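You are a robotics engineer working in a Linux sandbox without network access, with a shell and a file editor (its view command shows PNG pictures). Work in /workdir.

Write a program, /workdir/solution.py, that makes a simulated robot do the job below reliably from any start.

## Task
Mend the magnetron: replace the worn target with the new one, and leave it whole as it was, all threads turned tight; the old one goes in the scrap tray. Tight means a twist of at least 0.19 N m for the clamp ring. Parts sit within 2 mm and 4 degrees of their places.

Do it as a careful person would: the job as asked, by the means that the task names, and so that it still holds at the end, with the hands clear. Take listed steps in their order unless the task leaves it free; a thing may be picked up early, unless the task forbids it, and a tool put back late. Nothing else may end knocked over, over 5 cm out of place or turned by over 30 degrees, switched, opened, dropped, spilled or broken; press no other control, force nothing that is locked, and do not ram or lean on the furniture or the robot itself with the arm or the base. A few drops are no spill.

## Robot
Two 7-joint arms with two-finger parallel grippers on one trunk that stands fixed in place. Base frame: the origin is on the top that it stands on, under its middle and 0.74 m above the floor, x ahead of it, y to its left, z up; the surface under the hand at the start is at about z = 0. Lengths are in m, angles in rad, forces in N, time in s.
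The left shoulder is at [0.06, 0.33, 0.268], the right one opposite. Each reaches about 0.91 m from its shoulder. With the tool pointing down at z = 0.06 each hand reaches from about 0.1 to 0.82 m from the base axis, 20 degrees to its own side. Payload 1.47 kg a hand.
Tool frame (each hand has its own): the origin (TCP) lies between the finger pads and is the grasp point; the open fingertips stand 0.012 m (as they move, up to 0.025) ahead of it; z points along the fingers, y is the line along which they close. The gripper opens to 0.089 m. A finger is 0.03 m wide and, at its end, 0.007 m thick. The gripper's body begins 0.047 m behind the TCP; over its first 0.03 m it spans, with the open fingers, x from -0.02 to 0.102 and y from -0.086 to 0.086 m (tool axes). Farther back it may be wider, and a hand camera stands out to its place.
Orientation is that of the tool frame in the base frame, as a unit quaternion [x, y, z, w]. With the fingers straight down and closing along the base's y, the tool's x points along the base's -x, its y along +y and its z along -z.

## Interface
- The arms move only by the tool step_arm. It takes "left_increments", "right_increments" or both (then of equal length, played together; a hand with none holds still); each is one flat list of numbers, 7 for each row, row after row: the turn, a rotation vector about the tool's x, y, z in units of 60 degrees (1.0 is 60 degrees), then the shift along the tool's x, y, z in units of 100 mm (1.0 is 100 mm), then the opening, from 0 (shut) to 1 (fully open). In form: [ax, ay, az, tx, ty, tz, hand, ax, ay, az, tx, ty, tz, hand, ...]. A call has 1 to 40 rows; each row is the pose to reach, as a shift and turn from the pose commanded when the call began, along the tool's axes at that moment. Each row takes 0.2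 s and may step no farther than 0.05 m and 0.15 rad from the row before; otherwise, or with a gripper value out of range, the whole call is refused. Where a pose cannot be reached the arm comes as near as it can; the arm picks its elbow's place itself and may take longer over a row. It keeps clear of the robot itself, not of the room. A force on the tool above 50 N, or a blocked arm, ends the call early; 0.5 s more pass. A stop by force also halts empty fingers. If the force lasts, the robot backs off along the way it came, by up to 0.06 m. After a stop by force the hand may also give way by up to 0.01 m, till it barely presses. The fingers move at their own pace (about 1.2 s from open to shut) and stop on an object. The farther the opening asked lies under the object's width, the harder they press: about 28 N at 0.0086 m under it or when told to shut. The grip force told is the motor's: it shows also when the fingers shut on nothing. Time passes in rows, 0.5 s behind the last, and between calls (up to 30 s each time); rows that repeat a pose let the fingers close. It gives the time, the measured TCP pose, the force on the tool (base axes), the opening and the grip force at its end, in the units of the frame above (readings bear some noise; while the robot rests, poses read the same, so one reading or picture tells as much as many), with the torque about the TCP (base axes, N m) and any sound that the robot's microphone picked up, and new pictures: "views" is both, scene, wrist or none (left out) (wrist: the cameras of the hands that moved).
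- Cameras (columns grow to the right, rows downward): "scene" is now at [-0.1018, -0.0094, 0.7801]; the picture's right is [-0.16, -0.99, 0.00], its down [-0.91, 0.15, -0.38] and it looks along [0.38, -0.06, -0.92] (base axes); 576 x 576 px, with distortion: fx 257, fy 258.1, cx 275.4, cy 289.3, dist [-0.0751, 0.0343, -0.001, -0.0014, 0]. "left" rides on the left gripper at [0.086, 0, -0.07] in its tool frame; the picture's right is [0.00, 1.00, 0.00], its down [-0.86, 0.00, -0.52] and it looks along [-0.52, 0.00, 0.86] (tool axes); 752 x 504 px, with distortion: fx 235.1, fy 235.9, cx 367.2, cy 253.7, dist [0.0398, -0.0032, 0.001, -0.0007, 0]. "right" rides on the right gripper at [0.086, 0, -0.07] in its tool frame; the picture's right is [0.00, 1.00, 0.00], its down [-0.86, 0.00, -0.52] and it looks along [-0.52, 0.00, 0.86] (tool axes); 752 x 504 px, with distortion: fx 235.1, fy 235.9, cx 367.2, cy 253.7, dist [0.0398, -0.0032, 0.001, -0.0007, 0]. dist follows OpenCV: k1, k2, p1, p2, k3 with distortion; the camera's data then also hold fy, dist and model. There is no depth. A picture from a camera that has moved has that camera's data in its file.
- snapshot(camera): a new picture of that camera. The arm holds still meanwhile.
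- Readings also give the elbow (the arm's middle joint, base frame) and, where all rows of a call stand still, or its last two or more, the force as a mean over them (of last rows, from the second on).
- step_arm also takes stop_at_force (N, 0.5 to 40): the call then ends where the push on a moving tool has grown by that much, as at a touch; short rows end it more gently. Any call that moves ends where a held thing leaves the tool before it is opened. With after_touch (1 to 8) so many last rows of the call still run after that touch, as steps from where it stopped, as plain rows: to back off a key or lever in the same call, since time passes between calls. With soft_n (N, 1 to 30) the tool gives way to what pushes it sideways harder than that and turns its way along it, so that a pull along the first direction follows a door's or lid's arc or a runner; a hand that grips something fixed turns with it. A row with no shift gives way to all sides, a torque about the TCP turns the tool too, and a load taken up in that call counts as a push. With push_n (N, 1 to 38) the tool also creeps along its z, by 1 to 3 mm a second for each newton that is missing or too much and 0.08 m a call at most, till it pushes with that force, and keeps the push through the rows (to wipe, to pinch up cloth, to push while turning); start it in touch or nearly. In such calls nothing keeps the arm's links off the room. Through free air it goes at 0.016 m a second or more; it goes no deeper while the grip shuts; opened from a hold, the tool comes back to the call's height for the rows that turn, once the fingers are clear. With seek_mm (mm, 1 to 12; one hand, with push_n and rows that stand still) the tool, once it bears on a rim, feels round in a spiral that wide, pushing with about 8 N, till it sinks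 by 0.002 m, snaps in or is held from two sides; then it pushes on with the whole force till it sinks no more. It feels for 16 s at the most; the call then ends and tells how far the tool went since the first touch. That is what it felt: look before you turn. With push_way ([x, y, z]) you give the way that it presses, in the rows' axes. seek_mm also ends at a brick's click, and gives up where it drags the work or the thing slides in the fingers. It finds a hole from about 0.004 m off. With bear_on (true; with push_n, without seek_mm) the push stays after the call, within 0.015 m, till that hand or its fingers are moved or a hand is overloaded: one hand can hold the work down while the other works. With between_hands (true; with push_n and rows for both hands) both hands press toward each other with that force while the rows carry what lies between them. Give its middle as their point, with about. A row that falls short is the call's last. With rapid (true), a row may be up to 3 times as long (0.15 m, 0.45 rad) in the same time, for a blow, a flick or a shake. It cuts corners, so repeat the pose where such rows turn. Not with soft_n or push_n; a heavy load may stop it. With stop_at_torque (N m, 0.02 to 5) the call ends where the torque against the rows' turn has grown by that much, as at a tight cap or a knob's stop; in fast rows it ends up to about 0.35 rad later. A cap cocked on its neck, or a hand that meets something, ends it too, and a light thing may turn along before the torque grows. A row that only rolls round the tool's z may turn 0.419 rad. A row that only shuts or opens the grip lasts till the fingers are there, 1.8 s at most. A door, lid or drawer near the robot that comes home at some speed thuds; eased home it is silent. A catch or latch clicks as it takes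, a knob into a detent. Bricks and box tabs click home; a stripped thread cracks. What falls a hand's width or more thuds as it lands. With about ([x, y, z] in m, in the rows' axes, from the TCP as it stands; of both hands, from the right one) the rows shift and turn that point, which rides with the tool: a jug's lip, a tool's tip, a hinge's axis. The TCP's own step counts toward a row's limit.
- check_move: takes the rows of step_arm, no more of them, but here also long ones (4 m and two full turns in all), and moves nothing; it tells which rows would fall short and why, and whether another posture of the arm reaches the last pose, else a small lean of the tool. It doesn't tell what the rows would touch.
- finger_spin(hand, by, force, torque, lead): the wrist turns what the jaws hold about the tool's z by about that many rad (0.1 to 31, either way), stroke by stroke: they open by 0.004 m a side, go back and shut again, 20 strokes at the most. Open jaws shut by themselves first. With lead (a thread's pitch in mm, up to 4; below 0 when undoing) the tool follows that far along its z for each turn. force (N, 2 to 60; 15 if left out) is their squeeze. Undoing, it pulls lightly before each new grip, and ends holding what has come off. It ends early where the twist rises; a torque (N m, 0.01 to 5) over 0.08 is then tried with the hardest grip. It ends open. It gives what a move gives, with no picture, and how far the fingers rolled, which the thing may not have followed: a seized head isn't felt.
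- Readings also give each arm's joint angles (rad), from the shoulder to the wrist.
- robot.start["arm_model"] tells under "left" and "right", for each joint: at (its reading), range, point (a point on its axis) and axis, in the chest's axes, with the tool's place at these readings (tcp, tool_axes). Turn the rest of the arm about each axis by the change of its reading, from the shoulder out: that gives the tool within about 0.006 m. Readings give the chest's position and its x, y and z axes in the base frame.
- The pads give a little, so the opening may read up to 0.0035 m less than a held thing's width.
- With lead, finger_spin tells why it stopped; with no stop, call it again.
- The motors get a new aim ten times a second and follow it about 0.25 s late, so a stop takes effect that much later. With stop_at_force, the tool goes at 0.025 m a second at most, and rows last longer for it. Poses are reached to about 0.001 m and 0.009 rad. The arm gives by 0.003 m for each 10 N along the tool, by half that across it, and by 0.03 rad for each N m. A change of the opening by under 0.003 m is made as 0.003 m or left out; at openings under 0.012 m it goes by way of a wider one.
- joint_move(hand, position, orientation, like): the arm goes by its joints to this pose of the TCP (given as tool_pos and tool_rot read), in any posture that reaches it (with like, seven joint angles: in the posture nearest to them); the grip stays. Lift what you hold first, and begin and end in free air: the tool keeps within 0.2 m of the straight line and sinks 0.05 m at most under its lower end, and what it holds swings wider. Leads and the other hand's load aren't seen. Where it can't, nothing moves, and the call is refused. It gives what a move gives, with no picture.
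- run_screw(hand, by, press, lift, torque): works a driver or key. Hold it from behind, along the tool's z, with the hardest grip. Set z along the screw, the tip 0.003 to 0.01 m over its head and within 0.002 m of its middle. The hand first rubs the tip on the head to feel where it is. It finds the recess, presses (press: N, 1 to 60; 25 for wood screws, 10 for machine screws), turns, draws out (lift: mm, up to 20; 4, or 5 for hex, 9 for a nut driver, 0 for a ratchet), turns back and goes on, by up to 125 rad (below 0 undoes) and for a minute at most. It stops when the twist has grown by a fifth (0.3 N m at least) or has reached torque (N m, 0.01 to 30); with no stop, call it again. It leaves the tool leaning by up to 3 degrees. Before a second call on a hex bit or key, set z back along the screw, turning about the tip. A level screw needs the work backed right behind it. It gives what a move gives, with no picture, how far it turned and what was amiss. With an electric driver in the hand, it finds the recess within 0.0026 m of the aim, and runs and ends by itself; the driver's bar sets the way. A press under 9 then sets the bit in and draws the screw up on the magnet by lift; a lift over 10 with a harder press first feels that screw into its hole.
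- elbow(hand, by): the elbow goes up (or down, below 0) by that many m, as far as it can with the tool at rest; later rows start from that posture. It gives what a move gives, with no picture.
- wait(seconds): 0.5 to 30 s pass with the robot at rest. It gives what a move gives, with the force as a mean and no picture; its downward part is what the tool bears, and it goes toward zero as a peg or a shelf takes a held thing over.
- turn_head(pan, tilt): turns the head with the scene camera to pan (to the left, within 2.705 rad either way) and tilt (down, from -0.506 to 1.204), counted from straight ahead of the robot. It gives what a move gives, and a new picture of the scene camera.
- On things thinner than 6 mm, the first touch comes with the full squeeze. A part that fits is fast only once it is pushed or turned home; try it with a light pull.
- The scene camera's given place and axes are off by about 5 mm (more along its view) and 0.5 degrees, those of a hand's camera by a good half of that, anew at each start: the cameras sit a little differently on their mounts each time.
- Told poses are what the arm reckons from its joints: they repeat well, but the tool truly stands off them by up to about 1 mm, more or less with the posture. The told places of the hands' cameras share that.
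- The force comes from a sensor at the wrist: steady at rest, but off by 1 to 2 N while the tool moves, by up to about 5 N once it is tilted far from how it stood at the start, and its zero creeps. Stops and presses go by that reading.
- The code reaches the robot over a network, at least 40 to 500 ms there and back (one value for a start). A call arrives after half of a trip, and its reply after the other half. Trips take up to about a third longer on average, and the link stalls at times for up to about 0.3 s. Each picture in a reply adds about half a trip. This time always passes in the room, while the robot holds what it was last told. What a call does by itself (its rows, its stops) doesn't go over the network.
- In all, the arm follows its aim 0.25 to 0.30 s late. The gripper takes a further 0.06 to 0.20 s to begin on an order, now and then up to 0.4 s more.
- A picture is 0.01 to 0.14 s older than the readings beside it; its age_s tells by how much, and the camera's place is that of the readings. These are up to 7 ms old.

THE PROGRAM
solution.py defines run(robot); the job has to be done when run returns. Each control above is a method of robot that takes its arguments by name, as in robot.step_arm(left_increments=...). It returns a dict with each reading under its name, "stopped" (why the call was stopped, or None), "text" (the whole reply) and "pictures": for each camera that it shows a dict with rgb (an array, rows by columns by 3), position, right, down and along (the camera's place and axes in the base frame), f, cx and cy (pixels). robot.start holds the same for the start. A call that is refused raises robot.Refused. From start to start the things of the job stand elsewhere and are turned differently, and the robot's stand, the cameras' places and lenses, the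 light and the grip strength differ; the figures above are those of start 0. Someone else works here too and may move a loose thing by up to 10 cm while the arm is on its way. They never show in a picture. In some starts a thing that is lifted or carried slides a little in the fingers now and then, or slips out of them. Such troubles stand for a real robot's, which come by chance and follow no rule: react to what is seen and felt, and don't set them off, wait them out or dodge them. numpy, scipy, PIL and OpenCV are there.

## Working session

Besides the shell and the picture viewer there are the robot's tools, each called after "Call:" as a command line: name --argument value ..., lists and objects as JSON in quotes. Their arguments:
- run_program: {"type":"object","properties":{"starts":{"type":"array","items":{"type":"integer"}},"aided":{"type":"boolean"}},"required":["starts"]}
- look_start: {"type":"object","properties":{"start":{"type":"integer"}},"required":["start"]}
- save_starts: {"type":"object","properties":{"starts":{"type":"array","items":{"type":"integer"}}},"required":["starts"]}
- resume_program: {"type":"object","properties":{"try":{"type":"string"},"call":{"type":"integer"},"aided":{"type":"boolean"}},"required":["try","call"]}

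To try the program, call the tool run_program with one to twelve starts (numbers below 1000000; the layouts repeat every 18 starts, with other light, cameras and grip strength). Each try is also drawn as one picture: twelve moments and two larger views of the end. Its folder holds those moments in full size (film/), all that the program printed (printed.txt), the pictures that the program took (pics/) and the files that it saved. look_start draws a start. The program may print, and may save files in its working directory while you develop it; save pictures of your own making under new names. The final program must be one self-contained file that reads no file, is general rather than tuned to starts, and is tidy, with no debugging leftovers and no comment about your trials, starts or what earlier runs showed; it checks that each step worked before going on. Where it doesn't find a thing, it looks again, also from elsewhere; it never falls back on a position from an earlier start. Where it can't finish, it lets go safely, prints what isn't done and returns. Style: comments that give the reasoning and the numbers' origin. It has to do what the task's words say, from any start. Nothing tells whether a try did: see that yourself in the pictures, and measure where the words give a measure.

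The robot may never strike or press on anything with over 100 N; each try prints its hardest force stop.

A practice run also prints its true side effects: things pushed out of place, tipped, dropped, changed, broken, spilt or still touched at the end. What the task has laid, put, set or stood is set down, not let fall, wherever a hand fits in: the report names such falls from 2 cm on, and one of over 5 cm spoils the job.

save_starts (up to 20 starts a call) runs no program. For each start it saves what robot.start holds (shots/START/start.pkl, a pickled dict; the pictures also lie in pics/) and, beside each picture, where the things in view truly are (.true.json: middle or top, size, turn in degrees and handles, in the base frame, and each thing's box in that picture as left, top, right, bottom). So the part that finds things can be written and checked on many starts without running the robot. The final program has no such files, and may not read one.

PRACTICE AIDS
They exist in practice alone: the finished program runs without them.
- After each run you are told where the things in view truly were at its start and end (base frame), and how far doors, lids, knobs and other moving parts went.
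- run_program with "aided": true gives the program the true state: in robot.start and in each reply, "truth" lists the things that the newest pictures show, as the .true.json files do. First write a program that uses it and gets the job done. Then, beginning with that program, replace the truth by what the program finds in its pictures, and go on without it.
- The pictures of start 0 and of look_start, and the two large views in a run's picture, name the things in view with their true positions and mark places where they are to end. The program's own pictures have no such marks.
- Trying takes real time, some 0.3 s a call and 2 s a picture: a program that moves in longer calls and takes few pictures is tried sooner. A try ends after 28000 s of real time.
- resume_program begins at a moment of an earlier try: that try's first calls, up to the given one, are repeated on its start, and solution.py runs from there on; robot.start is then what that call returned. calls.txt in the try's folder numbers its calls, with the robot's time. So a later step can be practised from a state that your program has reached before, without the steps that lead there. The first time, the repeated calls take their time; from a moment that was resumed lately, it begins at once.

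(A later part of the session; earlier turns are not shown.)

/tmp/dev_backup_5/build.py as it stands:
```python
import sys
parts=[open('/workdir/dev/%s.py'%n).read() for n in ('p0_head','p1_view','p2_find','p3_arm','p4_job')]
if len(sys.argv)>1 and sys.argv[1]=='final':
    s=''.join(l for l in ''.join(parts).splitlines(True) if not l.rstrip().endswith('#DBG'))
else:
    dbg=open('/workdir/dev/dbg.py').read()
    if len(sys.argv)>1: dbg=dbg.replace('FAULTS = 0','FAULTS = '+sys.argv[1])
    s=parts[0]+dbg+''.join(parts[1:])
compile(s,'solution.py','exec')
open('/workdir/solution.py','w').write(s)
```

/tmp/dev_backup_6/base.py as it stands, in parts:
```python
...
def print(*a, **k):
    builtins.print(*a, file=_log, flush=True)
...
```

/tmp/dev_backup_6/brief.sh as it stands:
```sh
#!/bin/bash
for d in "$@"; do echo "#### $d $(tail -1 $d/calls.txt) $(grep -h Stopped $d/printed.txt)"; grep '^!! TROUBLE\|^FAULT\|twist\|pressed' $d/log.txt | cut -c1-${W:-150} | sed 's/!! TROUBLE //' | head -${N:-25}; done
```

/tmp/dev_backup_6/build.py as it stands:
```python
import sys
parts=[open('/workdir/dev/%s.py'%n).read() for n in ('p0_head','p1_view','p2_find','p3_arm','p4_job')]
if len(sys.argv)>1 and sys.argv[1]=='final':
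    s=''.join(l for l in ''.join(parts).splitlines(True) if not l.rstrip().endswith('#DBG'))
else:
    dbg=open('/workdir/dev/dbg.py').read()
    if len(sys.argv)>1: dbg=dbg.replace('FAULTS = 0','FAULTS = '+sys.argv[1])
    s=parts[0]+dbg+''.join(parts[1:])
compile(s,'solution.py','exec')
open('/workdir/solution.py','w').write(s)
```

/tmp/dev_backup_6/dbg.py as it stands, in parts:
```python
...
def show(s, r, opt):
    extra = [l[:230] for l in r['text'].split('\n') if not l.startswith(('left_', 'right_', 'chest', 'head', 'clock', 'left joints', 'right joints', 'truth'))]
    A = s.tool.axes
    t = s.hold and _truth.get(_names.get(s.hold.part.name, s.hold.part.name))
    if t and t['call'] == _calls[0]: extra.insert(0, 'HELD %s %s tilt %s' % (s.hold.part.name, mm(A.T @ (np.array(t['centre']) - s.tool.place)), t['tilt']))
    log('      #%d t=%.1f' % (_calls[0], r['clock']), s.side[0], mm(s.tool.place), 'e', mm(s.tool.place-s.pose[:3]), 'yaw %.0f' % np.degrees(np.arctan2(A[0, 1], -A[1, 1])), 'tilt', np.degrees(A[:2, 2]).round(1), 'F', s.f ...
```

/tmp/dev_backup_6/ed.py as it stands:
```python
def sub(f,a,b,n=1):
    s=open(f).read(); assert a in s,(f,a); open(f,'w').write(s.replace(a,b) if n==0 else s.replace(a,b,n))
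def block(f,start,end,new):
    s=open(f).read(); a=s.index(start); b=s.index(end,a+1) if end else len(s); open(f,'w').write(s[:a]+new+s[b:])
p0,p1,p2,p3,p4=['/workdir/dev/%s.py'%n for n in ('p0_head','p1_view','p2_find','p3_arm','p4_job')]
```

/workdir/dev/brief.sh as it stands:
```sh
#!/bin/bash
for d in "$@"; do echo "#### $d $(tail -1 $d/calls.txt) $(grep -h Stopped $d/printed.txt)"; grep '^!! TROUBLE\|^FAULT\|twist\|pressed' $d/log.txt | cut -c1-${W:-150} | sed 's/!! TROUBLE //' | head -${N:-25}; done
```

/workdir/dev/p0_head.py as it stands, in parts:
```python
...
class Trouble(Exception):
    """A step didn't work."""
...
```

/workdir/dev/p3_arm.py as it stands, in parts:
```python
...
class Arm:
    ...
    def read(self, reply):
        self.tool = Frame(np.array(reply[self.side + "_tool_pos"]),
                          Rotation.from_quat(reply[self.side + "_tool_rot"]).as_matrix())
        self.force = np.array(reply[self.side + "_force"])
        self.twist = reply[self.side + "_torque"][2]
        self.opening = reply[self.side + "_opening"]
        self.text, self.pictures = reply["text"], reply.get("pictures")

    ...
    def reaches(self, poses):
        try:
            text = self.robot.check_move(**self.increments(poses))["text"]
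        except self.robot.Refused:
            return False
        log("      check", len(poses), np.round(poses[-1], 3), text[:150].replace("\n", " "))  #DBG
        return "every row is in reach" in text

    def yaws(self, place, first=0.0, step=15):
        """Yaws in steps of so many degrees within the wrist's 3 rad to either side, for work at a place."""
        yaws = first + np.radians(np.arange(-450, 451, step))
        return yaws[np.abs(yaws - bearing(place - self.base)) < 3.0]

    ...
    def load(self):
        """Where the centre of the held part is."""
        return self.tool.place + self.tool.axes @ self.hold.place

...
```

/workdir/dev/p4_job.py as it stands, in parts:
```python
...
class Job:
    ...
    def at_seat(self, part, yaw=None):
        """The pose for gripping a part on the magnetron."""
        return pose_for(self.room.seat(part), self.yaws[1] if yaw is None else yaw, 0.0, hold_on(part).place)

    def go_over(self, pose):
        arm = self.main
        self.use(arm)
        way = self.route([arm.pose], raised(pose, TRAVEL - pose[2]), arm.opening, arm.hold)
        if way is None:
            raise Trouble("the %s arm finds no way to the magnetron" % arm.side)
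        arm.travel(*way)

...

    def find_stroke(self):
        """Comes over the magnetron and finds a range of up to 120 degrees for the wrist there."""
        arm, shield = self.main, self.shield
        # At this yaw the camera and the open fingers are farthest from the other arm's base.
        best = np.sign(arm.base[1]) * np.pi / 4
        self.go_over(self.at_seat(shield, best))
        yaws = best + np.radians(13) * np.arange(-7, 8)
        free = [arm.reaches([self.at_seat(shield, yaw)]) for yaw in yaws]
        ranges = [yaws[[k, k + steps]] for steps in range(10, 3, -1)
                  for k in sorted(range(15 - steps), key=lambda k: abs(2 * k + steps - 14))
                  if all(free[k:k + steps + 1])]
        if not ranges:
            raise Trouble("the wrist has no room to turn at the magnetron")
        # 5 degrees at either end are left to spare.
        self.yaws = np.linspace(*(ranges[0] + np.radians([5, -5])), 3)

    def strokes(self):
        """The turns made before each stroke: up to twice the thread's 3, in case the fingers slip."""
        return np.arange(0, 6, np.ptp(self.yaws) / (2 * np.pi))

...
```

```bash
cd /workdir && grep -l 'was blocked' runs/*/log.txt; grep -h 'was blocked' runs/*/log.txt | cut -c1-330; ls runs/025_start40 | head -20; head -3 runs/025_start40/calls.txt; sed -n '268,273p' runs/025_start40/calls.txt; grep -h 'axis by touch' runs/025*/log.txt
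```

```text
runs/017_start2/log.txt
runs/025_start40/log.txt
      #98 t=206.0 l [ 149.5 -199.6  137.7] e [ -0.2   0.2 -10.8] yaw 105 tilt [0.2 0. ] F [-1.   2.4  0.2] Tz 0.05 op 0.0488 27.6 {'stop_at_force': 4} HELD ring [-0.5  0.4  5.7] tilt 0 stops so far: 1 stopped in row 4 (left hand): the arm was blocked; the commanded pose is now the measured one
      #271 t=525.5 r [149.8 200.1 139.1] e [-0.  0.  1.] yaw -97 tilt [0. 0.] F [0.2 0.6 1. ] Tz -0.02 op 0.0488 27.3 {'stop_at_torque': 0.15} HELD clamp ring [ 0.1 -0.2 16.1] tilt 0 stops so far: 1 stopped in row 18 (right hand): the arm was blocked (arm near the robot's body); the commanded pose is now the measured one
calls.txt
dump_032.pkl
dump_034.pkl
dump_055.pkl
dump_069.pkl
dump_074.pkl
dump_132.pkl
dump_160.pkl
dump_173.pkl
dump_175.pkl
dump_183.pkl
dump_191.pkl
dump_198.pkl
dump_206.pkl
dump_213.pkl
dump_219.pkl
dump_227.pkl
dump_232.pkl
dump_234.pkl
dump_242.pkl
1 0.8 s step_arm
2 1.9 s step_arm
3 5.6 s joint_move
268 515.5 s step_arm
269 519.5 s step_arm
270 521.2 s step_arm
271 525.5 s step_arm
272 526.9 s step_arm
273 530.9 s step_arm
axis by touch [150.1 199.5  -1.4] [ 0.1  0.1 -0.1] [-105.  -45.   15.]
axis by touch [150.7 199.8  -1. ] [-0.1 -0.1  0.1] [-105.  -45.   15.]
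axis by touch [150.1 -99.9  -1. ] [ 0.  0. -0.] [-15.  45. 105.]
axis by touch [149.3 199.7  -1.7] [ 0.  0. -0.] [-105.  -45.   15.]
axis by touch [149.8 199.9  -1.2] [ 0.  0. -0.] [-105.  -45.   15.]
axis by touch [149.8 200.1  -1. ] [ 0.  0. -0.] [-105.  -45.   15.]
```

```bash
cd /workdir && ls runs/025_start40/film runs/025_start40/pics | head -60; cat runs/025_start40/printed.txt | tail -5; python3 - <<'EOF'
import pickle,glob
s=pickle.load(open(sorted(glob.glob('shots/*/start.pkl'))[0],'rb'))
import numpy as np
np.set_printoptions(precision=3,suppress=True)
for k,v in s['arm_model']['right'].items(): print(k,np.array(v))
EOF
```

```text
runs/025_start40/film:
00_0s.png
01_38s.png
02_77s.png
03_119s.png
04_174s.png
05_250s.png
06_348s.png
07_508s.png
08_695s.png
09_817s.png
10_958s.png
11_1071s.png

runs/025_start40/pics:
000_left.json
000_left.png
000_right.json
000_right.png
000_scene.json
000_scene.png
005_left.json
005_left.png
010_right.json
010_right.png
014_scene.json
014_scene.png
037_right.json
037_right.png
040_right.json
040_right.png
068_right.json
068_right.png
085_right.json
085_right.png
092_right.json
092_right.png
162_right.json
162_right.png
185_left.json
185_left.png
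193_left.json
193_left.png
194_left.json
194_left.png
207_right.json
207_right.png
209_right.json
209_right.png
218_right.json
218_right.png
227_right.json
227_right.png
234_right.json
234_right.png
243_right.json
243_right.png
250_right.json
250_right.png
257_right.json
at [ 1.228 -0.871 -0.684  2.241 -0.506  1.634 -2.434]
range [[-3.054  3.054]
 [-2.025  2.059]
 [-3.054  3.054]
 [-0.052  3.159]
 [-3.054  3.054]
 [-1.658  3.107]
 [-3.054  3.054]]
point [[ 0.06  -0.33   0.   ]
 [ 0.06  -0.33   0.   ]
 [-0.015 -0.541  0.189]
 [ 0.025 -0.527  0.22 ]
 [ 0.305 -0.337  0.309]
 [ 0.305 -0.337  0.309]
 [ 0.363 -0.287  0.213]]
axis [[ 0.     0.     1.   ]
 [-0.942  0.336  0.   ]
 [-0.257 -0.72   0.644]
 [-0.593  0.644  0.483]
 [ 0.758  0.649  0.064]
 [-0.651  0.759  0.   ]
 [ 0.001  0.001 -1.   ]]
slides [False False False False False False False]
tcp [ 0.363 -0.287  0.063]
tool_axes [[-1.    -0.    -0.001]
 [-0.     1.     0.001]
 [ 0.001  0.001 -1.   ]]
```

View /workdir/runs/025_start40/film.png

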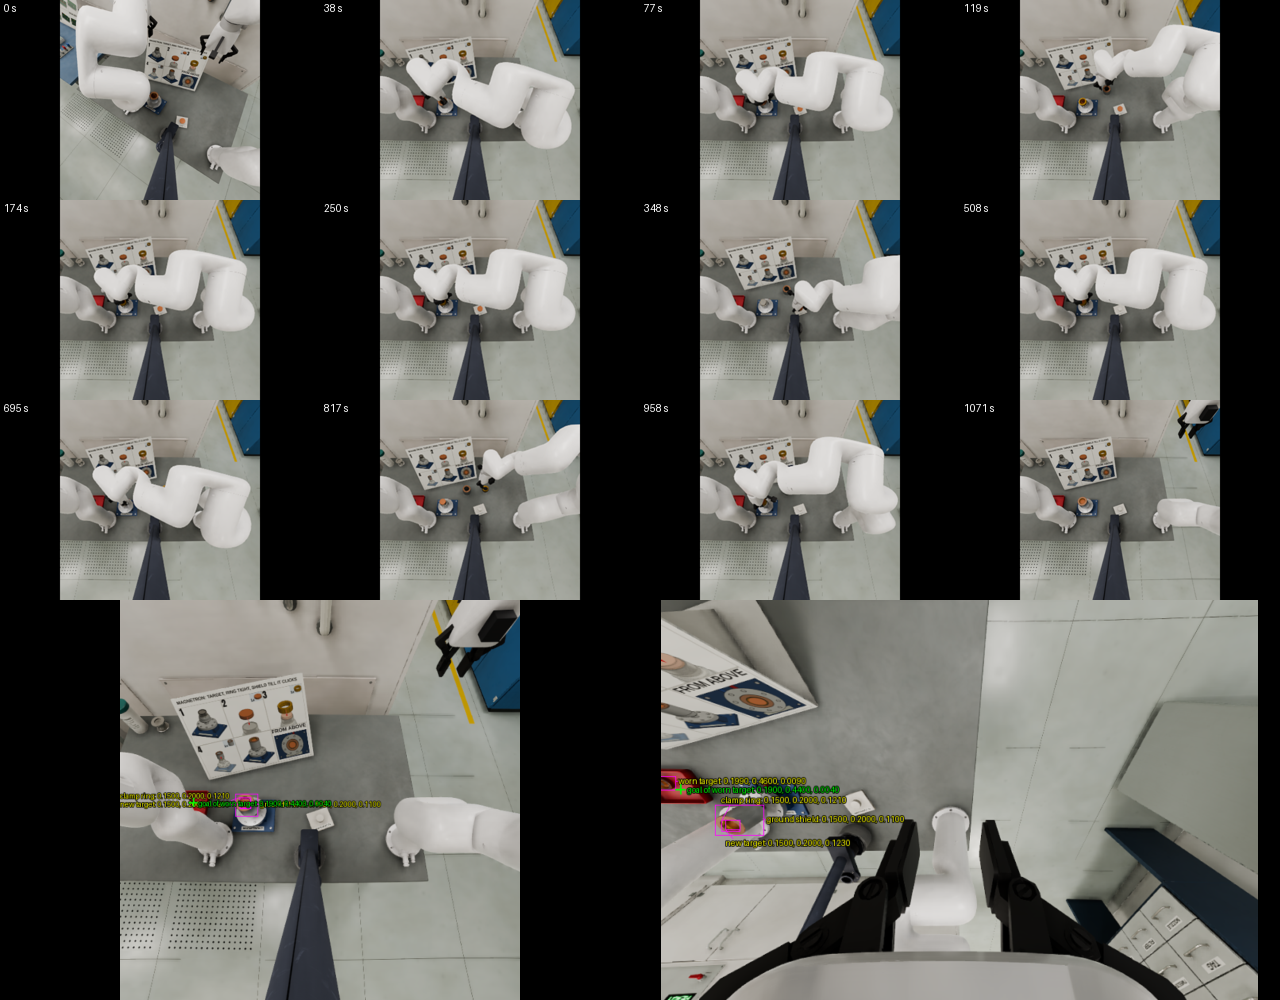

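```bash
cd /workdir && for d in runs/01[5-9]* runs/02*; do k=${d##*start}; echo "$((k%18)) $(grep -h 'axis by touch' $d/log.txt 2>/dev/null| head -1 | sed 's/axis by touch //; s/\] \[[^]]*\] \[/] [/')"; done | sort -n | awk 'NF>2' | awk '!s[$1]++'; n=$(grep -n '^found new' runs/025_start40/log.txt | head -1| cut -d: -f1); sed -n "$n,$((n+24))p" runs/025_start40/log.txt | cut -c1-200
```

```text
0 [ 149.8 -100.    -0.9] [-15.  45. 105.]
1 [149.3 199.7  -1.7] [-105.  -45.   15.]
2 [ 149.7 -199.6   -1.2] [-15.  45. 105.]
3 [149.7 200.2  -1. ] [-105.  -45.   15.]
4 [149.8 200.1  -1. ] [-105.  -45.   15.]
5 [149.4 200.   -0.9] [-105.  -45.   15.]
6 [149.7 200.1  -1. ] [-105.  -45.   15.]
7 [148.8 200.3  -1.1] [-105.  -45.   15.]
8 [ 149.7 -200.5   -0.9] [-15.  45. 105.]
9 [149.3 199.8  -1.1] [-105.  -45.   15.]
10 [150.    0.6  -0.8] [-105.  -45.   15.]
11 [149.6 199.9  -0.9] [-105.  -45.   15.]
12 [ 149.2 -200.1   -1.3] [-15.  45. 105.]
13 [149.3 200.1  -1.5] [-105.  -45.   15.]
14 [149.5 200.2  -1. ] [-105.  -45.   15.]
15 [150.  199.7  -0.9] [-105.  -45.   15.]
16 [ 150.1 -100.1   -1.1] [-15.  45. 105.]
17 [150.1 200.   -1.2] [-105.  -45.   15.]
found new target [([141.5, -30.1], 0.87), ([149.9, -34.0], 0.82), ([130.5, -28.9], 0.92)] TRUE@0 [0.137, -0.037, 0.023] yaw -70.0 tilt 0
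      #12 t=31.0 r [ 233.4 -673.9  384.4] e [0. 0. 0.] yaw -63 tilt [ 0.2 -0.3] F [-0.1 -0.2 -0.2] Tz 0.01 op 0.0888 0.0 {'swing': [-1.136, -0.302, 0.026, 1.902, 0.009, 1.536, -0.01]}
      #13 t=33.9 r [ 367.  -330.4  438.1] e [0. 0. 0.] yaw -0 tilt [ 0.2 -0.1] F [-0.4 -0.1 -0.1] Tz 0.0 op 0.0888 0.0 {'swing': [0.0, -0.499, 0.0, 1.901, -0.002, 1.738, 0.003]}
      check 2 [ 0.153  0.203  0.19  -0.785  0.   ] every row is in reach
      #15 t=37.8 r [153.1 202.7 189.5] e [ 0.2 -0.5 -0.5] yaw -45 tilt [-0.2 -0.2] F [ 0.3 -0.5 -0.2] Tz 0.0 op 0.0888 0.0 
      check 1 [ 0.153  0.203  0.127 -2.374  0.   ] right hand would fall short: row 1 (row 1: the arm would meet the robot's body; short by 0.009 m and 0.209 rad; another posture of the arm reaches th
      check 1 [ 0.153  0.203  0.127 -2.147  0.   ] every row is in reach
      check 1 [ 0.153  0.203  0.127 -1.92   0.   ] every row is in reach
      check 1 [ 0.153  0.203  0.127 -1.693  0.   ] every row is in reach
      check 1 [ 0.153  0.203  0.127 -1.466  0.   ] every row is in reach
      check 1 [ 0.153  0.203  0.127 -1.239  0.   ] every row is in reach
      check 1 [ 0.153  0.203  0.127 -1.012  0.   ] every row is in reach
      check 1 [ 0.153  0.203  0.127 -0.785  0.   ] every row is in reach
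      check 1 [ 0.153  0.203  0.127 -0.559  0.   ] every row is in reach
      check 1 [ 0.153  0.203  0.127 -0.332  0.   ] every row is in reach
      check 1 [ 0.153  0.203  0.127 -0.105  0.   ] every row is in reach
      check 1 [0.153 0.203 0.127 0.122 0.   ] every row is in reach
      check 1 [0.153 0.203 0.127 0.349 0.   ] every row is in reach
      check 1 [0.153 0.203 0.127 0.576 0.   ] every row is in reach
      check 1 [0.153 0.203 0.127 0.803 0.   ] every row is in reach
      #31 t=41.9 r [153.3 203.5 180.2] e [0.4 0.3 0.2] yaw -105 tilt [0.1 0.1] F [-0.2 -0.3  0.1] Tz 0.0 op 0.0888 0.1 
      #32 t=42.7 r [153.3 203.5 180.2] e [0.4 0.3 0.2] yaw -105 tilt [0.1 0.1] F [-0.3 -0.3  0. ] Tz 0.0 op 0.0888 0.0 {'views': 'wrist'}
   measure shield 0.88 [151.3 197.6 108.7] [-0.1  0.2] TRUE@0 [0.15, 0.2, 0.11] yaw -90.0 tilt 0
      #33 t=47.2 r [152.8 202.8 180. ] e [-0.1 -0.4  0. ] yaw 15 tilt [ 0.  -0.2] F [-0.4 -0.2 -0.1] Tz 0.0 op 0.0888 0.0 
      #34 t=48.0 r [152.8 202.7 180. ] e [-0.1 -0.5  0. ] yaw 15 tilt [ 0.  -0.2] F [-0.4 -0.3 -0.1] Tz 0.0 op 0.0888 0.1 {'views': 'wrist'}
```

```bash
cd /workdir && cat > /tmp/e.py <<'EOF'
exec(open('/workdir/dev/ed.py').read())
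block(p4,"    def find_stroke(self):","    def strokes(self):",'''    def find_stroke(self):
        """Comes over the magnetron and finds the yaws for work there.

        They keep within the wrist's own range, as beyond it the elbow would swing towards the mast.
        """
        arm, shield = self.main, self.shield
        # At this yaw the camera and the open fingers are farthest from the other arm's base.
        best = np.sign(arm.base[1]) * np.pi / 4
        self.go_over(self.at_seat(shield, best))
        free = [yaw for yaw in arm.yaws(self.room.cathode, best, 10)
                if abs(yaw - best) < 1.25 and arm.reaches([self.at_seat(shield, yaw)])]
        if len(free) < 6:
            raise Trouble("the wrist has no room to turn at the magnetron")
        # 5 degrees at either end are left to spare.
        self.yaws = np.linspace(free[0] + np.radians(5), free[-1] - np.radians(5), 3)

''')
sub('/workdir/dev/dbg.py',"opt or '', *extra)","opt or '', 'J', np.round(np.array(r[s.side+'_joint angles'])[[0,2,4,6]],2), *extra)")
EOF
python3 /tmp/e.py && python3 dev/build.py final && python3 dev/lint.py && python3 dev/build.py 1
```

```text
undefined []
unused []
self? []
long []
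```

Call:
run_program --starts '[44,46,48,52,41,42]' --aided true

```text
start 44: the program ran to its end; ended at 1023 s after 535 calls; force stops 0; side effects: none; picture: runs/026_start44/film.png
truly, at the start (base frame, m): new target middle [0.236, -0.433, 0.023], turned -70.0 degrees; clamp ring middle [0.15, -0.2, 0.121], turned -90.0 degrees; ground shield middle [0.15, -0.2, 0.11], turned -90.0 degrees; worn target middle [0.15, -0.2, 0.123], turned -90.0 degrees; scrap top [0.19, 0.04, 0.004], turned -90.0 degrees; leaflet middle [0.467, -0.304, 0.133], turned -98.0 degrees; target rest middle [0.234, -0.434, 0.009], turned -70.0 degrees; vacuum fitting middle [0.552, 0.244, 0.02], turned -93.0 degrees; scrap tray middle [0.19, 0.04, 0.011], turned -90.0 degrees
truly, at the end (base frame, m): new target middle [0.15, -0.2, 0.123], turned 141.0 degrees; clamp ring middle [0.15, -0.2, 0.121], turned -109.0 degrees; ground shield middle [0.15, -0.2, 0.11], turned -76.0 degrees; worn target middle [0.19, 0.04, 0.009], turned -45.0 degrees; scrap top [0.19, 0.04, 0.004], turned -90.0 degrees; swab tub middle [0.548, 0.338, 0.069], turned -93.0 degrees

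start 46: the program ran to its end; ended at 760 s after 432 calls; force stops 0; side effects: none; picture: runs/026_start46/film.png
truly, at the start (base frame, m): new target middle [0.097, -0.216, 0.023], turned -122.0 degrees; clamp ring middle [0.15, 0.0, 0.121], turned -90.0 degrees; ground shield middle [0.15, 0.0, 0.11], turned -90.0 degrees; worn target middle [0.15, 0.0, 0.123], turned -90.0 degrees; scrap top [0.19, 0.24, 0.004], turned -90.0 degrees; leaflet middle [0.492, -0.119, 0.133], turned -91.0 degrees; scrap tray middle [0.19, 0.24, 0.011], turned -90.0 degrees; target rest middle [0.094, -0.214, 0.009], turned -122.0 degrees
truly, at the end (base frame, m): new target middle [0.15, 0.0, 0.123], turned -172.0 degrees; clamp ring middle [0.15, 0.0, 0.121], turned -149.0 degrees; ground shield middle [0.15, 0.0, 0.11], turned -92.0 degrees; worn target middle [0.19, 0.248, 0.009], turned -135.0 degrees; scrap top [0.19, 0.24, 0.004], turned -90.0 degrees; leaflet middle [0.492, -0.119, 0.133], turned -91.0 degrees

start 48: the program ran to its end; ended at 603 s after 356 calls; force stops 0; side effects: mg worn is still touched; gun leaflet is still touched; picture: runs/026_start48/film.png
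truly, at the start (base frame, m): new target middle [0.273, -0.355, 0.023], turned -93.0 degrees; clamp ring middle [0.15, -0.2, 0.121], turned -90.0 degrees; ground shield middle [0.15, -0.2, 0.11], turned -90.0 degrees; worn target middle [0.15, -0.2, 0.123], turned -90.0 degrees; scrap top [0.19, 0.04, 0.004], turned -90.0 degrees; leaflet middle [0.467, -0.257, 0.133], turned -100.0 degrees; target rest middle [0.27, -0.355, 0.009], turned -93.0 degrees; vacuum fitting middle [0.552, 0.244, 0.02], turned -93.0 degrees; scrap tray middle [0.19, 0.04, 0.011], turned -90.0 degrees; swab tub middle [0.548, 0.338, 0.069], turned -93.0 degrees
truly, at the end (base frame, m): new target middle [0.273, -0.355, 0.023], turned -93.0 degrees; clamp ring middle [0.358, 0.179, 0.009], turned 21.0 degrees; ground shield middle [0.302, -0.099, 0.025], turned -150.0 degrees; worn target middle [0.36, -0.33, 0.026], turned -120.0 degrees; scrap top [0.186, 0.043, 0.004], turned -92.0 degrees; target rest middle [0.27, -0.355, 0.009], turned -93.0 degrees; leaflet middle [0.497, -0.264, 0.133], turned -96.0 degrees; scrap tray middle [0.186, 0.043, 0.011], turned -92.0 degrees
Traceback (most recent call last):
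  File "solution.py", line 1612, in run
    job.work()
    ~~~~~~~~^^
  File "solution.py", line 1583, in work
    self.back_off()
    ~~~~~~~~~~~~~^^
  File "solution.py", line 1574, in back_off
    self.set_aside()
    ~~~~~~~~~~~~~~^^
  File "solution.py", line 1256, in set_aside
    self.put(self.parking(self.arm, self.arm.hold.part))
    ~~~~~~~~^^^^^^^^^^^^^^^^^^^^^^^^^^^^^^^^^^^^^^^^^^^^
  File "solution.py", line 1236, in put
    low = self.hover(spots)
  File "solution.py", line 1230, in hover
    self.withdraw()
    ~~~~~~~~~~~~~^^
  File "solution.py", line 1099, in withdraw
    arm.swing(READY)
    ~~~~~~~~~^^^^^^^
  File "solution.py", line 716, in swing
    reply = self.robot.joint_move(hand=self.side, position=place.tolist(), like=joints,
  File "solution.py", line 171, in g
    r = f(*a, **(bad or k)); _calls[0] += 1
Refused: it found no way there; nothing moved
Stopped: it found no way there; nothing moved. Not done: scrapping the worn target, fitting the new target, tightening the clamp ring on it, pressing the shield home.

start 52: the program ran to its end; ended at 712 s after 338 calls; force stops 0; side effects: none; picture: runs/026_start52/film.png
truly, at the start (base frame, m): new target middle [0.242, -0.345, 0.023], turned -112.0 degrees; clamp ring middle [0.15, -0.1, 0.121], turned -90.0 degrees; ground shield middle [0.15, -0.1, 0.11], turned -90.0 degrees; worn target middle [0.15, -0.1, 0.123], turned -90.0 degrees; scrap top [0.19, 0.14, 0.004], turned -90.0 degrees; target rest middle [0.24, -0.344, 0.009], turned -112.0 degrees; leaflet middle [0.487, -0.231, 0.133], turned -93.0 degrees
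truly, at the end (base frame, m): new target middle [0.15, -0.1, 0.123], turned -36.0 degrees; clamp ring middle [0.15, -0.1, 0.121], turned -133.0 degrees; ground shield middle [0.15, -0.1, 0.11], turned -87.0 degrees; worn target middle [0.19, 0.144, 0.009], turned -45.0 degrees; scrap top [0.19, 0.14, 0.004], turned -90.0 degrees; swab tub middle [0.548, 0.438, 0.069], turned -93.0 degrees

start 41: the program ran to its end; ended at 503 s after 265 calls; force stops 0; side effects: none; picture: runs/026_start41/film.png
truly, at the start (base frame, m): new target middle [0.212, -0.032, 0.023], turned -84.0 degrees; clamp ring middle [0.15, 0.2, 0.121], turned -90.0 degrees; ground shield middle [0.15, 0.2, 0.11], turned -90.0 degrees; worn target middle [0.15, 0.2, 0.123], turned -90.0 degrees; scrap top [0.19, 0.44, 0.004], turned -90.0 degrees; leaflet middle [0.439, 0.277, 0.133], turned -76.0 degrees; scrap tray middle [0.19, 0.44, 0.011], turned -90.0 degrees; vacuum fitting middle [0.552, 0.644, 0.02], turned -93.0 degrees; swab tub middle [0.548, 0.738, 0.069], turned -93.0 degrees; target rest middle [0.209, -0.032, 0.009], turned -84.0 degrees
truly, at the end (base frame, m): new target middle [0.212, -0.032, 0.023], turned -84.0 degrees; clamp ring middle [0.364, -0.33, 0.009], turned -146.0 degrees; ground shield middle [0.3, 0.1, 0.025], turned -45.0 degrees; worn target middle [0.15, 0.2, 0.123], turned -89.0 degrees; scrap top [0.19, 0.44, 0.004], turned -90.0 degrees
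Traceback (most recent call last):
  File "solution.py", line 1612, in run
    job.work()
    ~~~~~~~~^^
  File "solution.py", line 1583, in work
    self.back_off()
    ~~~~~~~~~~~~~^^
  File "solution.py", line 1574, in back_off
    self.set_aside()
    ~~~~~~~~~~~~~~^^
  File "solution.py", line 1256, in set_aside
    self.put(self.parking(self.arm, self.arm.hold.part))
    ~~~~~~~~^^^^^^^^^^^^^^^^^^^^^^^^^^^^^^^^^^^^^^^^^^^^
  File "solution.py", line 1236, in put
    low = self.hover(spots)
  File "solution.py", line 1231, in hover
    raise Trouble("no place to set a part down is in reach")
<run_path>.Trouble: no place to set a part down is in reach
Stopped: no place to set a part down is in reach. Not done: scrapping the worn target, fitting the new target, tightening the clamp ring on it, pressing the shield home.

start 42: the program ran to its end; ended at 724 s after 372 calls; force stops 0; side effects: none; picture: runs/026_start42/film.png
truly, at the start (base frame, m): new target middle [0.198, -0.059, 0.023], turned -103.0 degrees; clamp ring middle [0.15, 0.2, 0.121], turned -90.0 degrees; ground shield middle [0.15, 0.2, 0.11], turned -90.0 degrees; worn target middle [0.15, 0.2, 0.123], turned -90.0 degrees; scrap top [0.19, 0.44, 0.004], turned -90.0 degrees; leaflet middle [0.413, 0.255, 0.133], turned -80.0 degrees; scrap tray middle [0.19, 0.44, 0.011], turned -90.0 degrees; target rest middle [0.195, -0.058, 0.009], turned -103.0 degrees
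truly, at the end (base frame, m): new target middle [0.15, 0.2, 0.123], turned -179.0 degrees; clamp ring middle [0.15, 0.2, 0.121], turned -125.0 degrees; ground shield middle [0.15, 0.2, 0.11], turned -107.0 degrees; worn target middle [0.194, 0.467, 0.009], turned -30.0 degrees; scrap top [0.19, 0.443, 0.004], turned -90.0 degrees
```

```bash
cd /workdir && N=14 dev/brief.sh runs/026*; n=$(grep -n 'TROUBLE' runs/026_start41/log.txt | head -1 | cut -d: -f1); sed -n "$((n-24)),$((n+16))p" runs/026_start41/log.txt | cut -c1-300
```

```text
#### runs/026_start41 265 503.2 s joint_move Stopped: no place to set a part down is in reach. Not done: scrapping the worn target, fitting the new target, tightening the clamp ring on it, pressing the shield home.
FAULT shield at [254.9 129.9 138.4]
Lost('the shield slipped out of the fingers') TRUE@0 [0.261, 0.125, 0.025] yaw -45.0 tilt 0
Lost('the clamp ring slipped out of the fingers') TRUE@0 [0.148, 0.195, 0.127] yaw -68.0 tilt 25
Trouble('no place to set a part down is in reach') 
Trouble('no place to set a part down is in reach') 
Trouble('no place to set a part down is in reach') 
Trouble('no place to set a part down is in reach') 
Trouble('no place to set a part down is in reach') 
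Trouble('no place to set a part down is in reach') 
Trouble('no place to set a part down is in reach') 
Trouble('no place to set a part down is in reach') 
#### runs/026_start42 372 724.3 s joint_move 
FAULT shield at [205.  130.  167.6]
Lost('the shield slipped out of the fingers') TRUE@0 [0.275, 0.057, 0.027] yaw -109.0 tilt 174
   twist 0.3 TRUE@0 [0.15, 0.2, 0.121] yaw -126.0 tilt 0
   pressed [ 0.3 -4.2 14.8] True
#### runs/026_start44 535 1022.5 s joint_move 
Trouble('the new target is out of reach') 
FAULT clamp ring at [264.5 -69.1 103.7]
Lost('the clamp ring slipped out of the fingers') TRUE@0 [0.277, -0.043, 0.009] yaw -176.0 tilt 0
Lost('the clamp ring slipped out of the fingers') TRUE@0 [0.288, -0.006, 0.009] yaw -163.0 tilt 0
   twist 0.3 TRUE@0 [0.15, -0.2, 0.121] yaw -109.0 tilt 0
Lost('the shield is not where it was') TRUE@0 [0.282, -0.154, 0.025] yaw -151.0 tilt 0
   pressed [-0.2  9.  21. ] True
#### runs/026_start46 432 760.2 s joint_move 
FAULT clamp ring at [224.7  70.5 147.9]
Lost('the clamp ring slipped out of the fingers') TRUE@0 [0.338, 0.102, 0.026] yaw 167.0 tilt 104
Trouble('the new target is out of reach') 
   twist 0.32 TRUE@0 [0.15, 0.0, 0.121] yaw -149.0 tilt 0
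   pressed [-0.9 -3.  13.8] True
#### runs/026_start48 346 602.8 s step_arm Stopped: it found no way there; nothing moved. Not done: scrapping the worn target, fitting the new target, tightening the clamp ring on it, pressing the shield home.
FAULT clamp ring at [ 179.2 -161.6  170.4]
Lost('the clamp ring slipped out of the fingers') TRUE@0 [0.296, 0.042, 0.025] yaw 70.0 tilt 90
Refused('it found no way there; nothing moved') 
Refused('it found no way there; nothing moved') 
Refused('it found no way there; nothing moved') 
Refused('it found no way there; nothing moved') 
Refused('it found no way there; nothing moved') 
Refused('it found no way there; nothing moved') 
Refused('it found no way there; nothing moved') 
Refused('it found no way there; nothing moved') 
#### runs/026_start52 338 711.8 s joint_move 
FAULT shield at [303.  -28.  114.2]
Lost('the shield slipped out of the fingers') TRUE@0 [0.301, -0.029, 0.025] yaw -146.0 tilt 0
   twist 0.30000000000000004 TRUE@0 [0.15, -0.1, 0.121] yaw -133.0 tilt 0
   pressed [-1.1  5.4 20.5] True
      #41 t=64.3 r [149.7 200.3 126. ] e [0.  0.6 0.3] yaw -80 tilt [-0.1  0.1] F [ 0.1 -0.1  0.5] Tz 0.0 op 0.0888 0.0  J [-0.75  1.95  0.75  2.3 ]
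      #42 t=65.3 r [149.3 199.8 168.8] e [-0.4  0.1  0.1] yaw -80 tilt [-0.2  0.1] F [-0.4  0.   0.3] Tz 0.01 op 0.0888 0.0  J [-0.7   1.87  0.69  2.34]
      #43 t=69.3 r [149.6 199.5 168.4] e [-0.1 -0.2 -0.3] yaw 20 tilt [-0.1 -0.1] F [-0.3 -0.2  0.5] Tz -0.01 op 0.0756 0.0  J [-0.89  2.17  0.43  0.77]
      #44 t=72.2 r [149.6 199.9 125.8] e [-0.1  0.2  0.1] yaw 20 tilt [-0.1 -0.1] F [-0.3 -0.2  0.2] Tz 0.0 op 0.0756 0.0 {'stop_at_force': 5} J [-0.94  2.23  0.48  0.73]
      #45 t=73.9 r [149.7 199.6 125.9] e [ 0.  -0.1  0.2] yaw 20 tilt [ 0.  -0.2] F [-0.3 -0.2  0.7] Tz 0.01 op 0.058 27.1  J [-0.94  2.23  0.48  0.73]
      #46 t=75.5 r [149.7 199.6 125.9] e [ 0.  -0.1  0.2] yaw 20 tilt [ 0.  -0.2] F [-0.5 -0.2  0.3] Tz 0.0 op 0.0884 0.0  J [-0.94  2.23  0.48  0.73]
      #47 t=76.5 r [149.5 199.7 169. ] e [-0.2  0.   0.3] yaw 20 tilt [-0.1 -0.1] F [-0.4 -0.1  0. ] Tz 0.0 op 0.0884 0.1  J [-0.9   2.17  0.42  0.76]
      #48 t=79.2 r [150.3 200.3 168.6] e [ 0.6  0.6 -0.1] yaw -30 tilt [-0.1 -0.1] F [ 0.  -0.3 -0.1] Tz 0.0 op 0.0764 0.2  J [-0.8   2.03  0.55  1.56]
      #49 t=82.0 r [149.7 199.8 125.8] e [0.  0.1 0.1] yaw -30 tilt [-0.  -0.1] F [-0.5  0.1  0.1] Tz 0.0 op 0.0764 0.0 {'stop_at_force': 5} J [-0.83  2.08  0.62  1.52]
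      #50 t=83.8 r [149.6 199.7 125.7] e [-0.1  0.  -0. ] yaw -30 tilt [-0.1 -0.1] F [-0.1  0.2  0.4] Tz -0.01 op 0.0576 28.3  J [-0.83  2.08  0.62  1.52]
      #51 t=85.5 r [149.7 199.7 125.7] e [ 0.  0. -0.] yaw -30 tilt [-0.1 -0.1] F [0.  0.1 0. ] Tz 0.0 op 0.0888 0.2  J [-0.83  2.08  0.62  1.52]
axis by touch [149.8 199.6  -1.4] [ 0.  0. -0.] [-80. -30.  20.]
      #52 t=86.3 r [149.7 199.7 125.7] e [ 0.  0. -0.] yaw -30 tilt [-0.1 -0.1] F [-0.1 -0.1 -0.1] Tz 0.0 op 0.0888 0.0 {'views': 'wrist'} J [-0.83  2.08  0.62  1.52]
   measure shield 0.70 [152.7 197.9 108.7] [ 0.6 -0.3] TRUE@0 [0.15, 0.2, 0.11] yaw -90.0 tilt 0
bias shield [ 3.4  0.1 -0.1]
== [('shield', 'mh'), ('clamp ring', 'mh'), ('worn target', 'm'), ('new target', '')]
      #53 t=87.6 r [149.  199.4 168.8] e [-0.7 -0.3  0.1] yaw -30 tilt [-0.1 -0.1] F [-0.1 -0.2  0.2] Tz -0.01 op 0.0888 0.1  J [-0.79  2.03  0.54  1.56]
      #54 t=89.0 r [149.8 199.5 169.1] e [ 0.  -0.1  0.4] yaw -30 tilt [-0.1 -0.1] F [-0.3 -0.3  0.1] Tz -0.01 op 0.076 0.1  J [-0.79  2.03  0.54  1.56]
      #55 t=91.9 r [150.7 199.8 125.3] e [ 0.9  0.2 -0.4] yaw -30 tilt [-0.1 -0.1] F [0.1 0.2 0. ] Tz 0.0 op 0.076 0.0 {'stop_at_force': 5} J [-0.83  2.08  0.62  1.51]
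      #56 t=93.6 r [149.4 199.7 125.5] e [-0.4  0.1 -0.2] yaw -30 tilt [ 0.2 -0.1] F [-2.4 -0.6  0.9] Tz -0.07 op 0.0576 27.6  J [-0.83  2.08  0.61  1.51]
      #57 t=95.4 r [149.1 200.  142.2] e [-0.7  0.4  0.5] yaw -30 tilt [0.4 0. ] F [-0.1 -0.3 -1.9] Tz -0.01 op 0.0576 27.5  J [-0.82  2.07  0.57  1.54] HELD shield [ 0.7 -0.4 15.2] tilt 0 heard: pop
      check 8 [0.3   0.1   0.032 0.524 0.   ] every row is in reach
FAULT shield at [254.9 129.9 138.4]
      #59 t=98.8 r [300.7 100.2 102.4] e [0.7 0.2 0.3] yaw 30 tilt [-0.   0.1] F [-0.3  0.   0.6] Tz 0.01 op 0.066 0.1  J [-1.17  2.18  0.46  0.2 ] HELD shield [-21.8 -41.3  77.5] tilt 0 heard: thud
!! TROUBLE Lost('the shield slipped out of the fingers') TRUE@0 [0.261, 0.125, 0.025] yaw -45.0 tilt 0
      #60 t=99.8 r [300.9 101.2 102.6] e [0.2 1.  0.2] yaw 30 tilt [0. 0.] F [-0.2 -0.3  0.1] Tz -0.01 op 0.078 0.1  J [-1.17  2.18  0.46  0.21]
      #61 t=101.6 r [300.1 100.6 171.8] e [-0.6  0.4 -0.6] yaw 30 tilt [0. 0.] F [-0.3 -0.4 -0.1] Tz -0.02 op 0.078 0.1  J [-1.07  2.07  0.28  0.32]
      check 2 [ 0.36 -0.33  0.42  0.    0.  ] every row is in reach
      #63 t=105.1 r [ 358.5 -329.9  419.9] e [-1.7 -0.  -0.1] yaw 0 tilt [0.3 0.5] F [ 0.  -0.4  0.3] Tz -0.01 op 0.078 0.2  J [-1.7   2.48 -0.59  0.75]
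      #64 t=108.8 r [ 366.1 -329.7  438.5] e [0. 0. 0.] yaw 0 tilt [-0.1 -0.2] F [-0.2  0.   0.3] Tz -0.01 op 0.078 0.1 {'swing': [0.0, -0.497, 0.002, 1.895, -0.002, 1.744, -0.002]} J [ 0.  0. -0. -0.]
== [('shield', 'l'), ('clamp ring', 'mh'), ('worn target', 'm'), ('new target', '')]
      check 2 [ 0.36 -0.33  0.42  0.    0.  ] every row is in reach
      #66 t=110.0 r [ 359.8 -329.6  420.4] e [-0.4  0.3  0.4] yaw 0 tilt [-0.1 -0.2] F [ 0.  -0.3  0.2] Tz -0.01 op 0.078 0.1  J [ 0.  0. -0. -0.]
      #67 t=110.9 r [ 366.6 -329.4  438.9] e [0. 0. 0.] yaw 0 tilt [-0.1 -0.2] F [-0.5 -0.1 -0.1] Tz 0.0 op 0.078 0.1 {'swing': [-0.002, -0.496, 0.003, 1.894, -0.002, 1.744, -0.002]} J [-0.  0. -0. -0.]
      #68 t=113.7 r [ 234.6 -672.2  384.2] e [0. 0. 0.] yaw -63 tilt [ 0.2 -0.1] F [-0.2  0.1  0.3] Tz -0.01 op 0.078 0.0 {'swing': [-1.133, -0.302, 0.026, 1.902, 0.009, 1.538, -0.007]} J [-1.13  0.03  0.01 -0.01]
      #69 t=116.4 r [-244.7 -769.7  330.9] e [0. 0. 0.] yaw -125 tilt [-0.3 -0. ] F [ 0.  -0.2  0. ] Tz 0.0 op 0.078 0.0 {'swing': [-2.101, 0.199, -0.086, 1.503, 0.012, 1.44, -0.007]} J [-2.1  -0.09  0.01 -0.01]
      #70 turn_head {'pan': 0.0, 'tilt': 1.2}
   guesses [([269.7, 130.3, 25.0], 0.71, 1), ([260.2, 130.1, 25.0], 0.58, 1), ([269.6, 139.2, 25.0], 0.54, 1), ([301.9, 143.3, 29.0], 0.35, 0), ([260.4, 139.6, 25.0], 0.34, 1), ([302.0, 140.3, 29.0], 0.33, 0)] TRUE@0 [0.261, 0.125, 0.025] yaw -45.0 tilt 0
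      #71 t=121.4 r [ 234.2 -673.4  384.3] e [0. 0. 0.] yaw -63 tilt [-0.1 -0.1] F [-0.4 -0.3  0.3] Tz -0.01 op 0.078 0.2 {'swing': [-1.127, -0.298, 0.021, 1.897, 0.005, 1.541, -0.007]} J [-1.13  0.02  0.   -0.01]
      #72 t=124.3 r [ 366.9 -330.5  438.4] e [0. 0. 0.] yaw -0 tilt [ 0.1 -0.1] F [0.2 0.1 0.3] Tz 0.0 op 0.078 0.1 {'swing': [-0.003, -0.499, 0.002, 1.899, -0.002, 1.74, 0.0]} J [-0.  0. -0.  0.]
      #73 t=125.3 r [ 366.9 -330.5  438.4] e [0. 0. 0.] yaw -0 tilt [ 0.1 -0.1] F [0.  0.1 0.4] Tz -0.01 op 0.0888 0.1  J [-0.  0. -0.  0.]
```

```bash
cd /workdir && n=$(grep -n "no place to set" runs/026_start41/log.txt | head -1 | cut -d: -f1); sed -n "$((n-34)),$((n+1))p" runs/026_start41/log.txt | cut -c1-250
```

```text
      #163 t=312.8 r [ 359.8 -330.3  420. ] e [-0.4 -0.4  0. ] yaw 0 tilt [0.1 0. ] F [ 0.  -0.6  0.3] Tz 0.01 op 0.0308 0.0  J [ 0. -0. -0.  0.]
      #164 t=313.8 r [ 367.  -330.3  438.1] e [0. 0. 0.] yaw 0 tilt [0.1 0. ] F [-0.2  0.   0.5] Tz 0.0 op 0.0308 0.0 {'swing': [0.005, -0.497, -0.003, 1.899, -0.002, 1.74, 0.0]} J [ 0. -0. -0.  0.]
      #165 t=316.6 r [ 234.8 -672.3  384. ] e [0. 0. 0.] yaw -63 tilt [ 0.2 -0.1] F [-0.1  0.3  0.4] Tz -0.01 op 0.0308 0.1 {'swing': [-1.126, -0.302, 0.021, 1.902, 0.009, 1.538, -0.007]} J [-1.13  0.02  0.01 -0.01]
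      #166 t=318.5 r [-247.2 -768.8  330.3] e [0. 0. 0.] yaw -125 tilt [0.3 0.2] F [-0.4 -0.4  0.2] Tz -0.01 op 0.0308 0.1 {'swing': [-2.115, 0.206, -0.077, 1.492, 0.019, 1.449, -0.016]} J [-2.12 -0.08  0.02 -0.02]
      #167 turn_head {'pan': 0.0, 'tilt': 1.2}
   guesses [([149.8, 199.6, 134.0], 0.84, 1), ([154.2, 204.0, 119.6], 0.83, 1)] TRUE@0 [0.148, 0.195, 0.127] yaw -68.0 tilt 25
      #168 t=323.0 r [ 234.6 -672.9  384.5] e [0. 0. 0.] yaw -63 tilt [ 0.  -0.2] F [-0.2 -0.3  0.6] Tz 0.0 op 0.0308 0.0 {'swing': [-1.131, -0.298, 0.024, 1.897, 0.007, 1.541, -0.009]} J [-1.13  0.02  0.01 -0.01]
      #169 t=325.2 r [ 366.1 -330.3  438.2] e [0. 0. 0.] yaw 0 tilt [ 0.1 -0.1] F [-0.1  0.   0.6] Tz -0.01 op 0.0308 0.1 {'swing': [0.002, -0.501, 0.0, 1.899, -0.002, 1.742, -0.005]} J [ 0.  0. -0. -0.]
      #170 t=326.3 r [ 366.2 -331.2  438.1] e [ 0.1 -0.9 -0.1] yaw 0 tilt [0.1 0. ] F [-0.7 -0.3  0.5] Tz -0.01 op 0.0864 0.1  J [ 0.   -0.   -0.   -0.01]
      check 2 [0.15  0.2   0.214 1.047 0.   ] every row is in reach
      #172 t=330.2 r [149.2 199.6 214.1] e [-0.6 -0.   0.1] yaw 60 tilt [ 0.1 -0.1] F [0.1 0.2 0.7] Tz -0.01 op 0.0888 0.0  J [ 0.59  0.93 -0.32  0.58]
      #173 t=331.2 r [150.7 198.8 213.7] e [ 0.9 -0.8 -0.3] yaw 60 tilt [0.1 0.1] F [-0.1 -0.3  0.3] Tz -0.01 op 0.0888 0.0 {'views': 'wrist'} J [ 0.59  0.93 -0.32  0.57]
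   sight clamp ring 0.82 [148.6 195.8 126. ] tilt 27 to -108 TRUE@0 [0.148, 0.195, 0.127] yaw -68.0 tilt 25
== [('shield', ''), ('clamp ring', 'a'), ('worn target', 'm'), ('new target', '')]
      #174 t=336.0 r [150.7 198.8 213.7] e [ 0.9 -0.8 -0.3] yaw 60 tilt [0.1 0.1] F [-0.2 -0.2  0.4] Tz -0.01 op 0.066 0.1  J [ 0.59  0.93 -0.32  0.57]
      check 5 [0.149 0.196 0.124 1.309 0.   ] every row is in reach
   plan right cost 3.6 [148.6 195.8 133.9] [75.  0.  0.] width 0.0478 True
      check 11 [ 0.38  -0.06   0.017  0.524  0.   ] every row is in reach
      #177 t=338.4 r [148.8 195.8 194.2] e [0.2 0.  0.3] yaw 75 tilt [ 0.2 -0. ] F [-0.5  0.2  0.4] Tz 0.0 op 0.066 0.1  J [ 0.56  0.96 -0.36  0.34]
      #178 t=339.4 r [148.7 195.7 194.1] e [ 0.1 -0.1  0.2] yaw 75 tilt [ 0.2 -0. ] F [-0.5  0.   0.5] Tz 0.0 op 0.066 0.1 {'views': 'wrist'} J [ 0.56  0.96 -0.36  0.34]
   sight clamp ring 0.86 [148.1 196.1 126.6] tilt 27 to -108 TRUE@0 [0.148, 0.195, 0.127] yaw -68.0 tilt 25
      #179 t=344.2 r [148.1 195.8 173.5] e [-0.  -0.3 -0.2] yaw 75 tilt [0. 0.] F [-0.3 -0.1  0.5] Tz 0.0 op 0.066 0.0 {'stop_at_force': 6} J [ 0.57  0.95 -0.38  0.35]
      #180 t=345.1 r [148.1 195.9 173.5] e [-0.  -0.2 -0.2] yaw 75 tilt [ 0.2 -0. ] F [-0.2 -0.2  0.4] Tz 0.0 op 0.066 0.1 {'views': 'wrist'} J [ 0.57  0.95 -0.38  0.36]
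   sight clamp ring 0.85 [148.1 195.6 125.9] tilt 26 to -108 TRUE@0 [0.148, 0.195, 0.127] yaw -68.0 tilt 25
      #181 t=349.6 r [148.2 195.8 172.7] e [ 0.1  0.2 -0.2] yaw 75 tilt [ 0.2 -0. ] F [-0.2 -0.5  0.8] Tz 0.0 op 0.066 0.1 {'stop_at_force': 6} J [ 0.57  0.95 -0.38  0.36]
      #182 t=352.2 r [147.9 195.8 133.6] e [-0.2  0.2 -0.3] yaw 75 tilt [ 0.1 -0.1] F [-0.5 -0.4  0.5] Tz -0.01 op 0.066 0.2 {'stop_at_force': 5} J [ 0.61  0.9  -0.44  0.4 ]
      #183 t=354.1 r [148.4 195.8 133.8] e [ 0.3  0.2 -0.1] yaw 75 tilt [ 0.1 -0.1] F [-0.5 -0.2  0.8] Tz -0.01 op 0.048 27.0  J [ 0.61  0.9  -0.44  0.4 ]
      #184 t=355.9 r [147.9 195.6 149.7] e [-0.2  0.  -0.2] yaw 75 tilt [ 0.1 -0.1] F [-0.4  0.  -0.4] Tz 0.0 op 0.048 27.7  J [ 0.6   0.91 -0.42  0.39] HELD clamp ring [-0.5  0.2  6.7] tilt 25
      check 4 [ 0.36 -0.33  0.42  0.    0.  ] every row is in reach
      #186 t=360.2 r [ 360.1 -330.5  419.4] e [-0.1 -0.6 -0.6] yaw -0 tilt [-0.1  0.1] F [-0.2  0.1 -0.6] Tz -0.01 op 0.048 27.0  J [-0.13  0.08  0.04 -0.05] HELD clamp ring [-1.1 -0.5  9.4] tilt 28
      #187 t=361.4 r [ 367.1 -330.1  439. ] e [0. 0. 0.] yaw 0 tilt [0. 0.] F [-0.3 -0.3 -0.3] Tz -0.01 op 0.048 27.1 {'swing': [0.0, -0.496, 0.0, 1.894, 0.0, 1.744, 0.0]} J [0. 0. 0. 0.] HELD clamp ring [-1.1 -0.1  9. ] tilt 28
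      check 2 [ 0.36 -0.33  0.42  0.    0.  ] every row is in reach
      #189 t=362.5 r [ 360.2 -330.   420. ] e [-0.  -0.1  0. ] yaw 0 tilt [0. 0.] F [-0.5 -0.2 -0.2] Tz -0.01 op 0.048 27.3  J [0. 0. 0. 0.] HELD clamp ring [-1.2  0.   9. ] tilt 28
      #190 t=363.5 r [ 366.8 -330.   438.8] e [0. 0. 0.] yaw 0 tilt [0. 0.] F [ 0.  -0.3 -0.5] Tz 0.0 op 0.048 27.5 {'swing': [0.0, -0.496, 0.0, 1.894, 0.0, 1.744, 0.0]} J [0. 0. 0. 0.] HELD clamp ring [-0.8  0.   8.8] tilt 28
!! TROUBLE Trouble('no place to set a part down is in reach') 
      #191 t=364.3 r [ 366.7 -330.   438.4] e [-0.1  0.  -0.4] yaw 0 tilt [0. 0.] F [-0.2 -0.4 -0.3] Tz 0.0 op 0.048 27.1  J [0. 0. 0. 0.] HELD clamp ring [-1.7  0.   9.4] tilt 28
```

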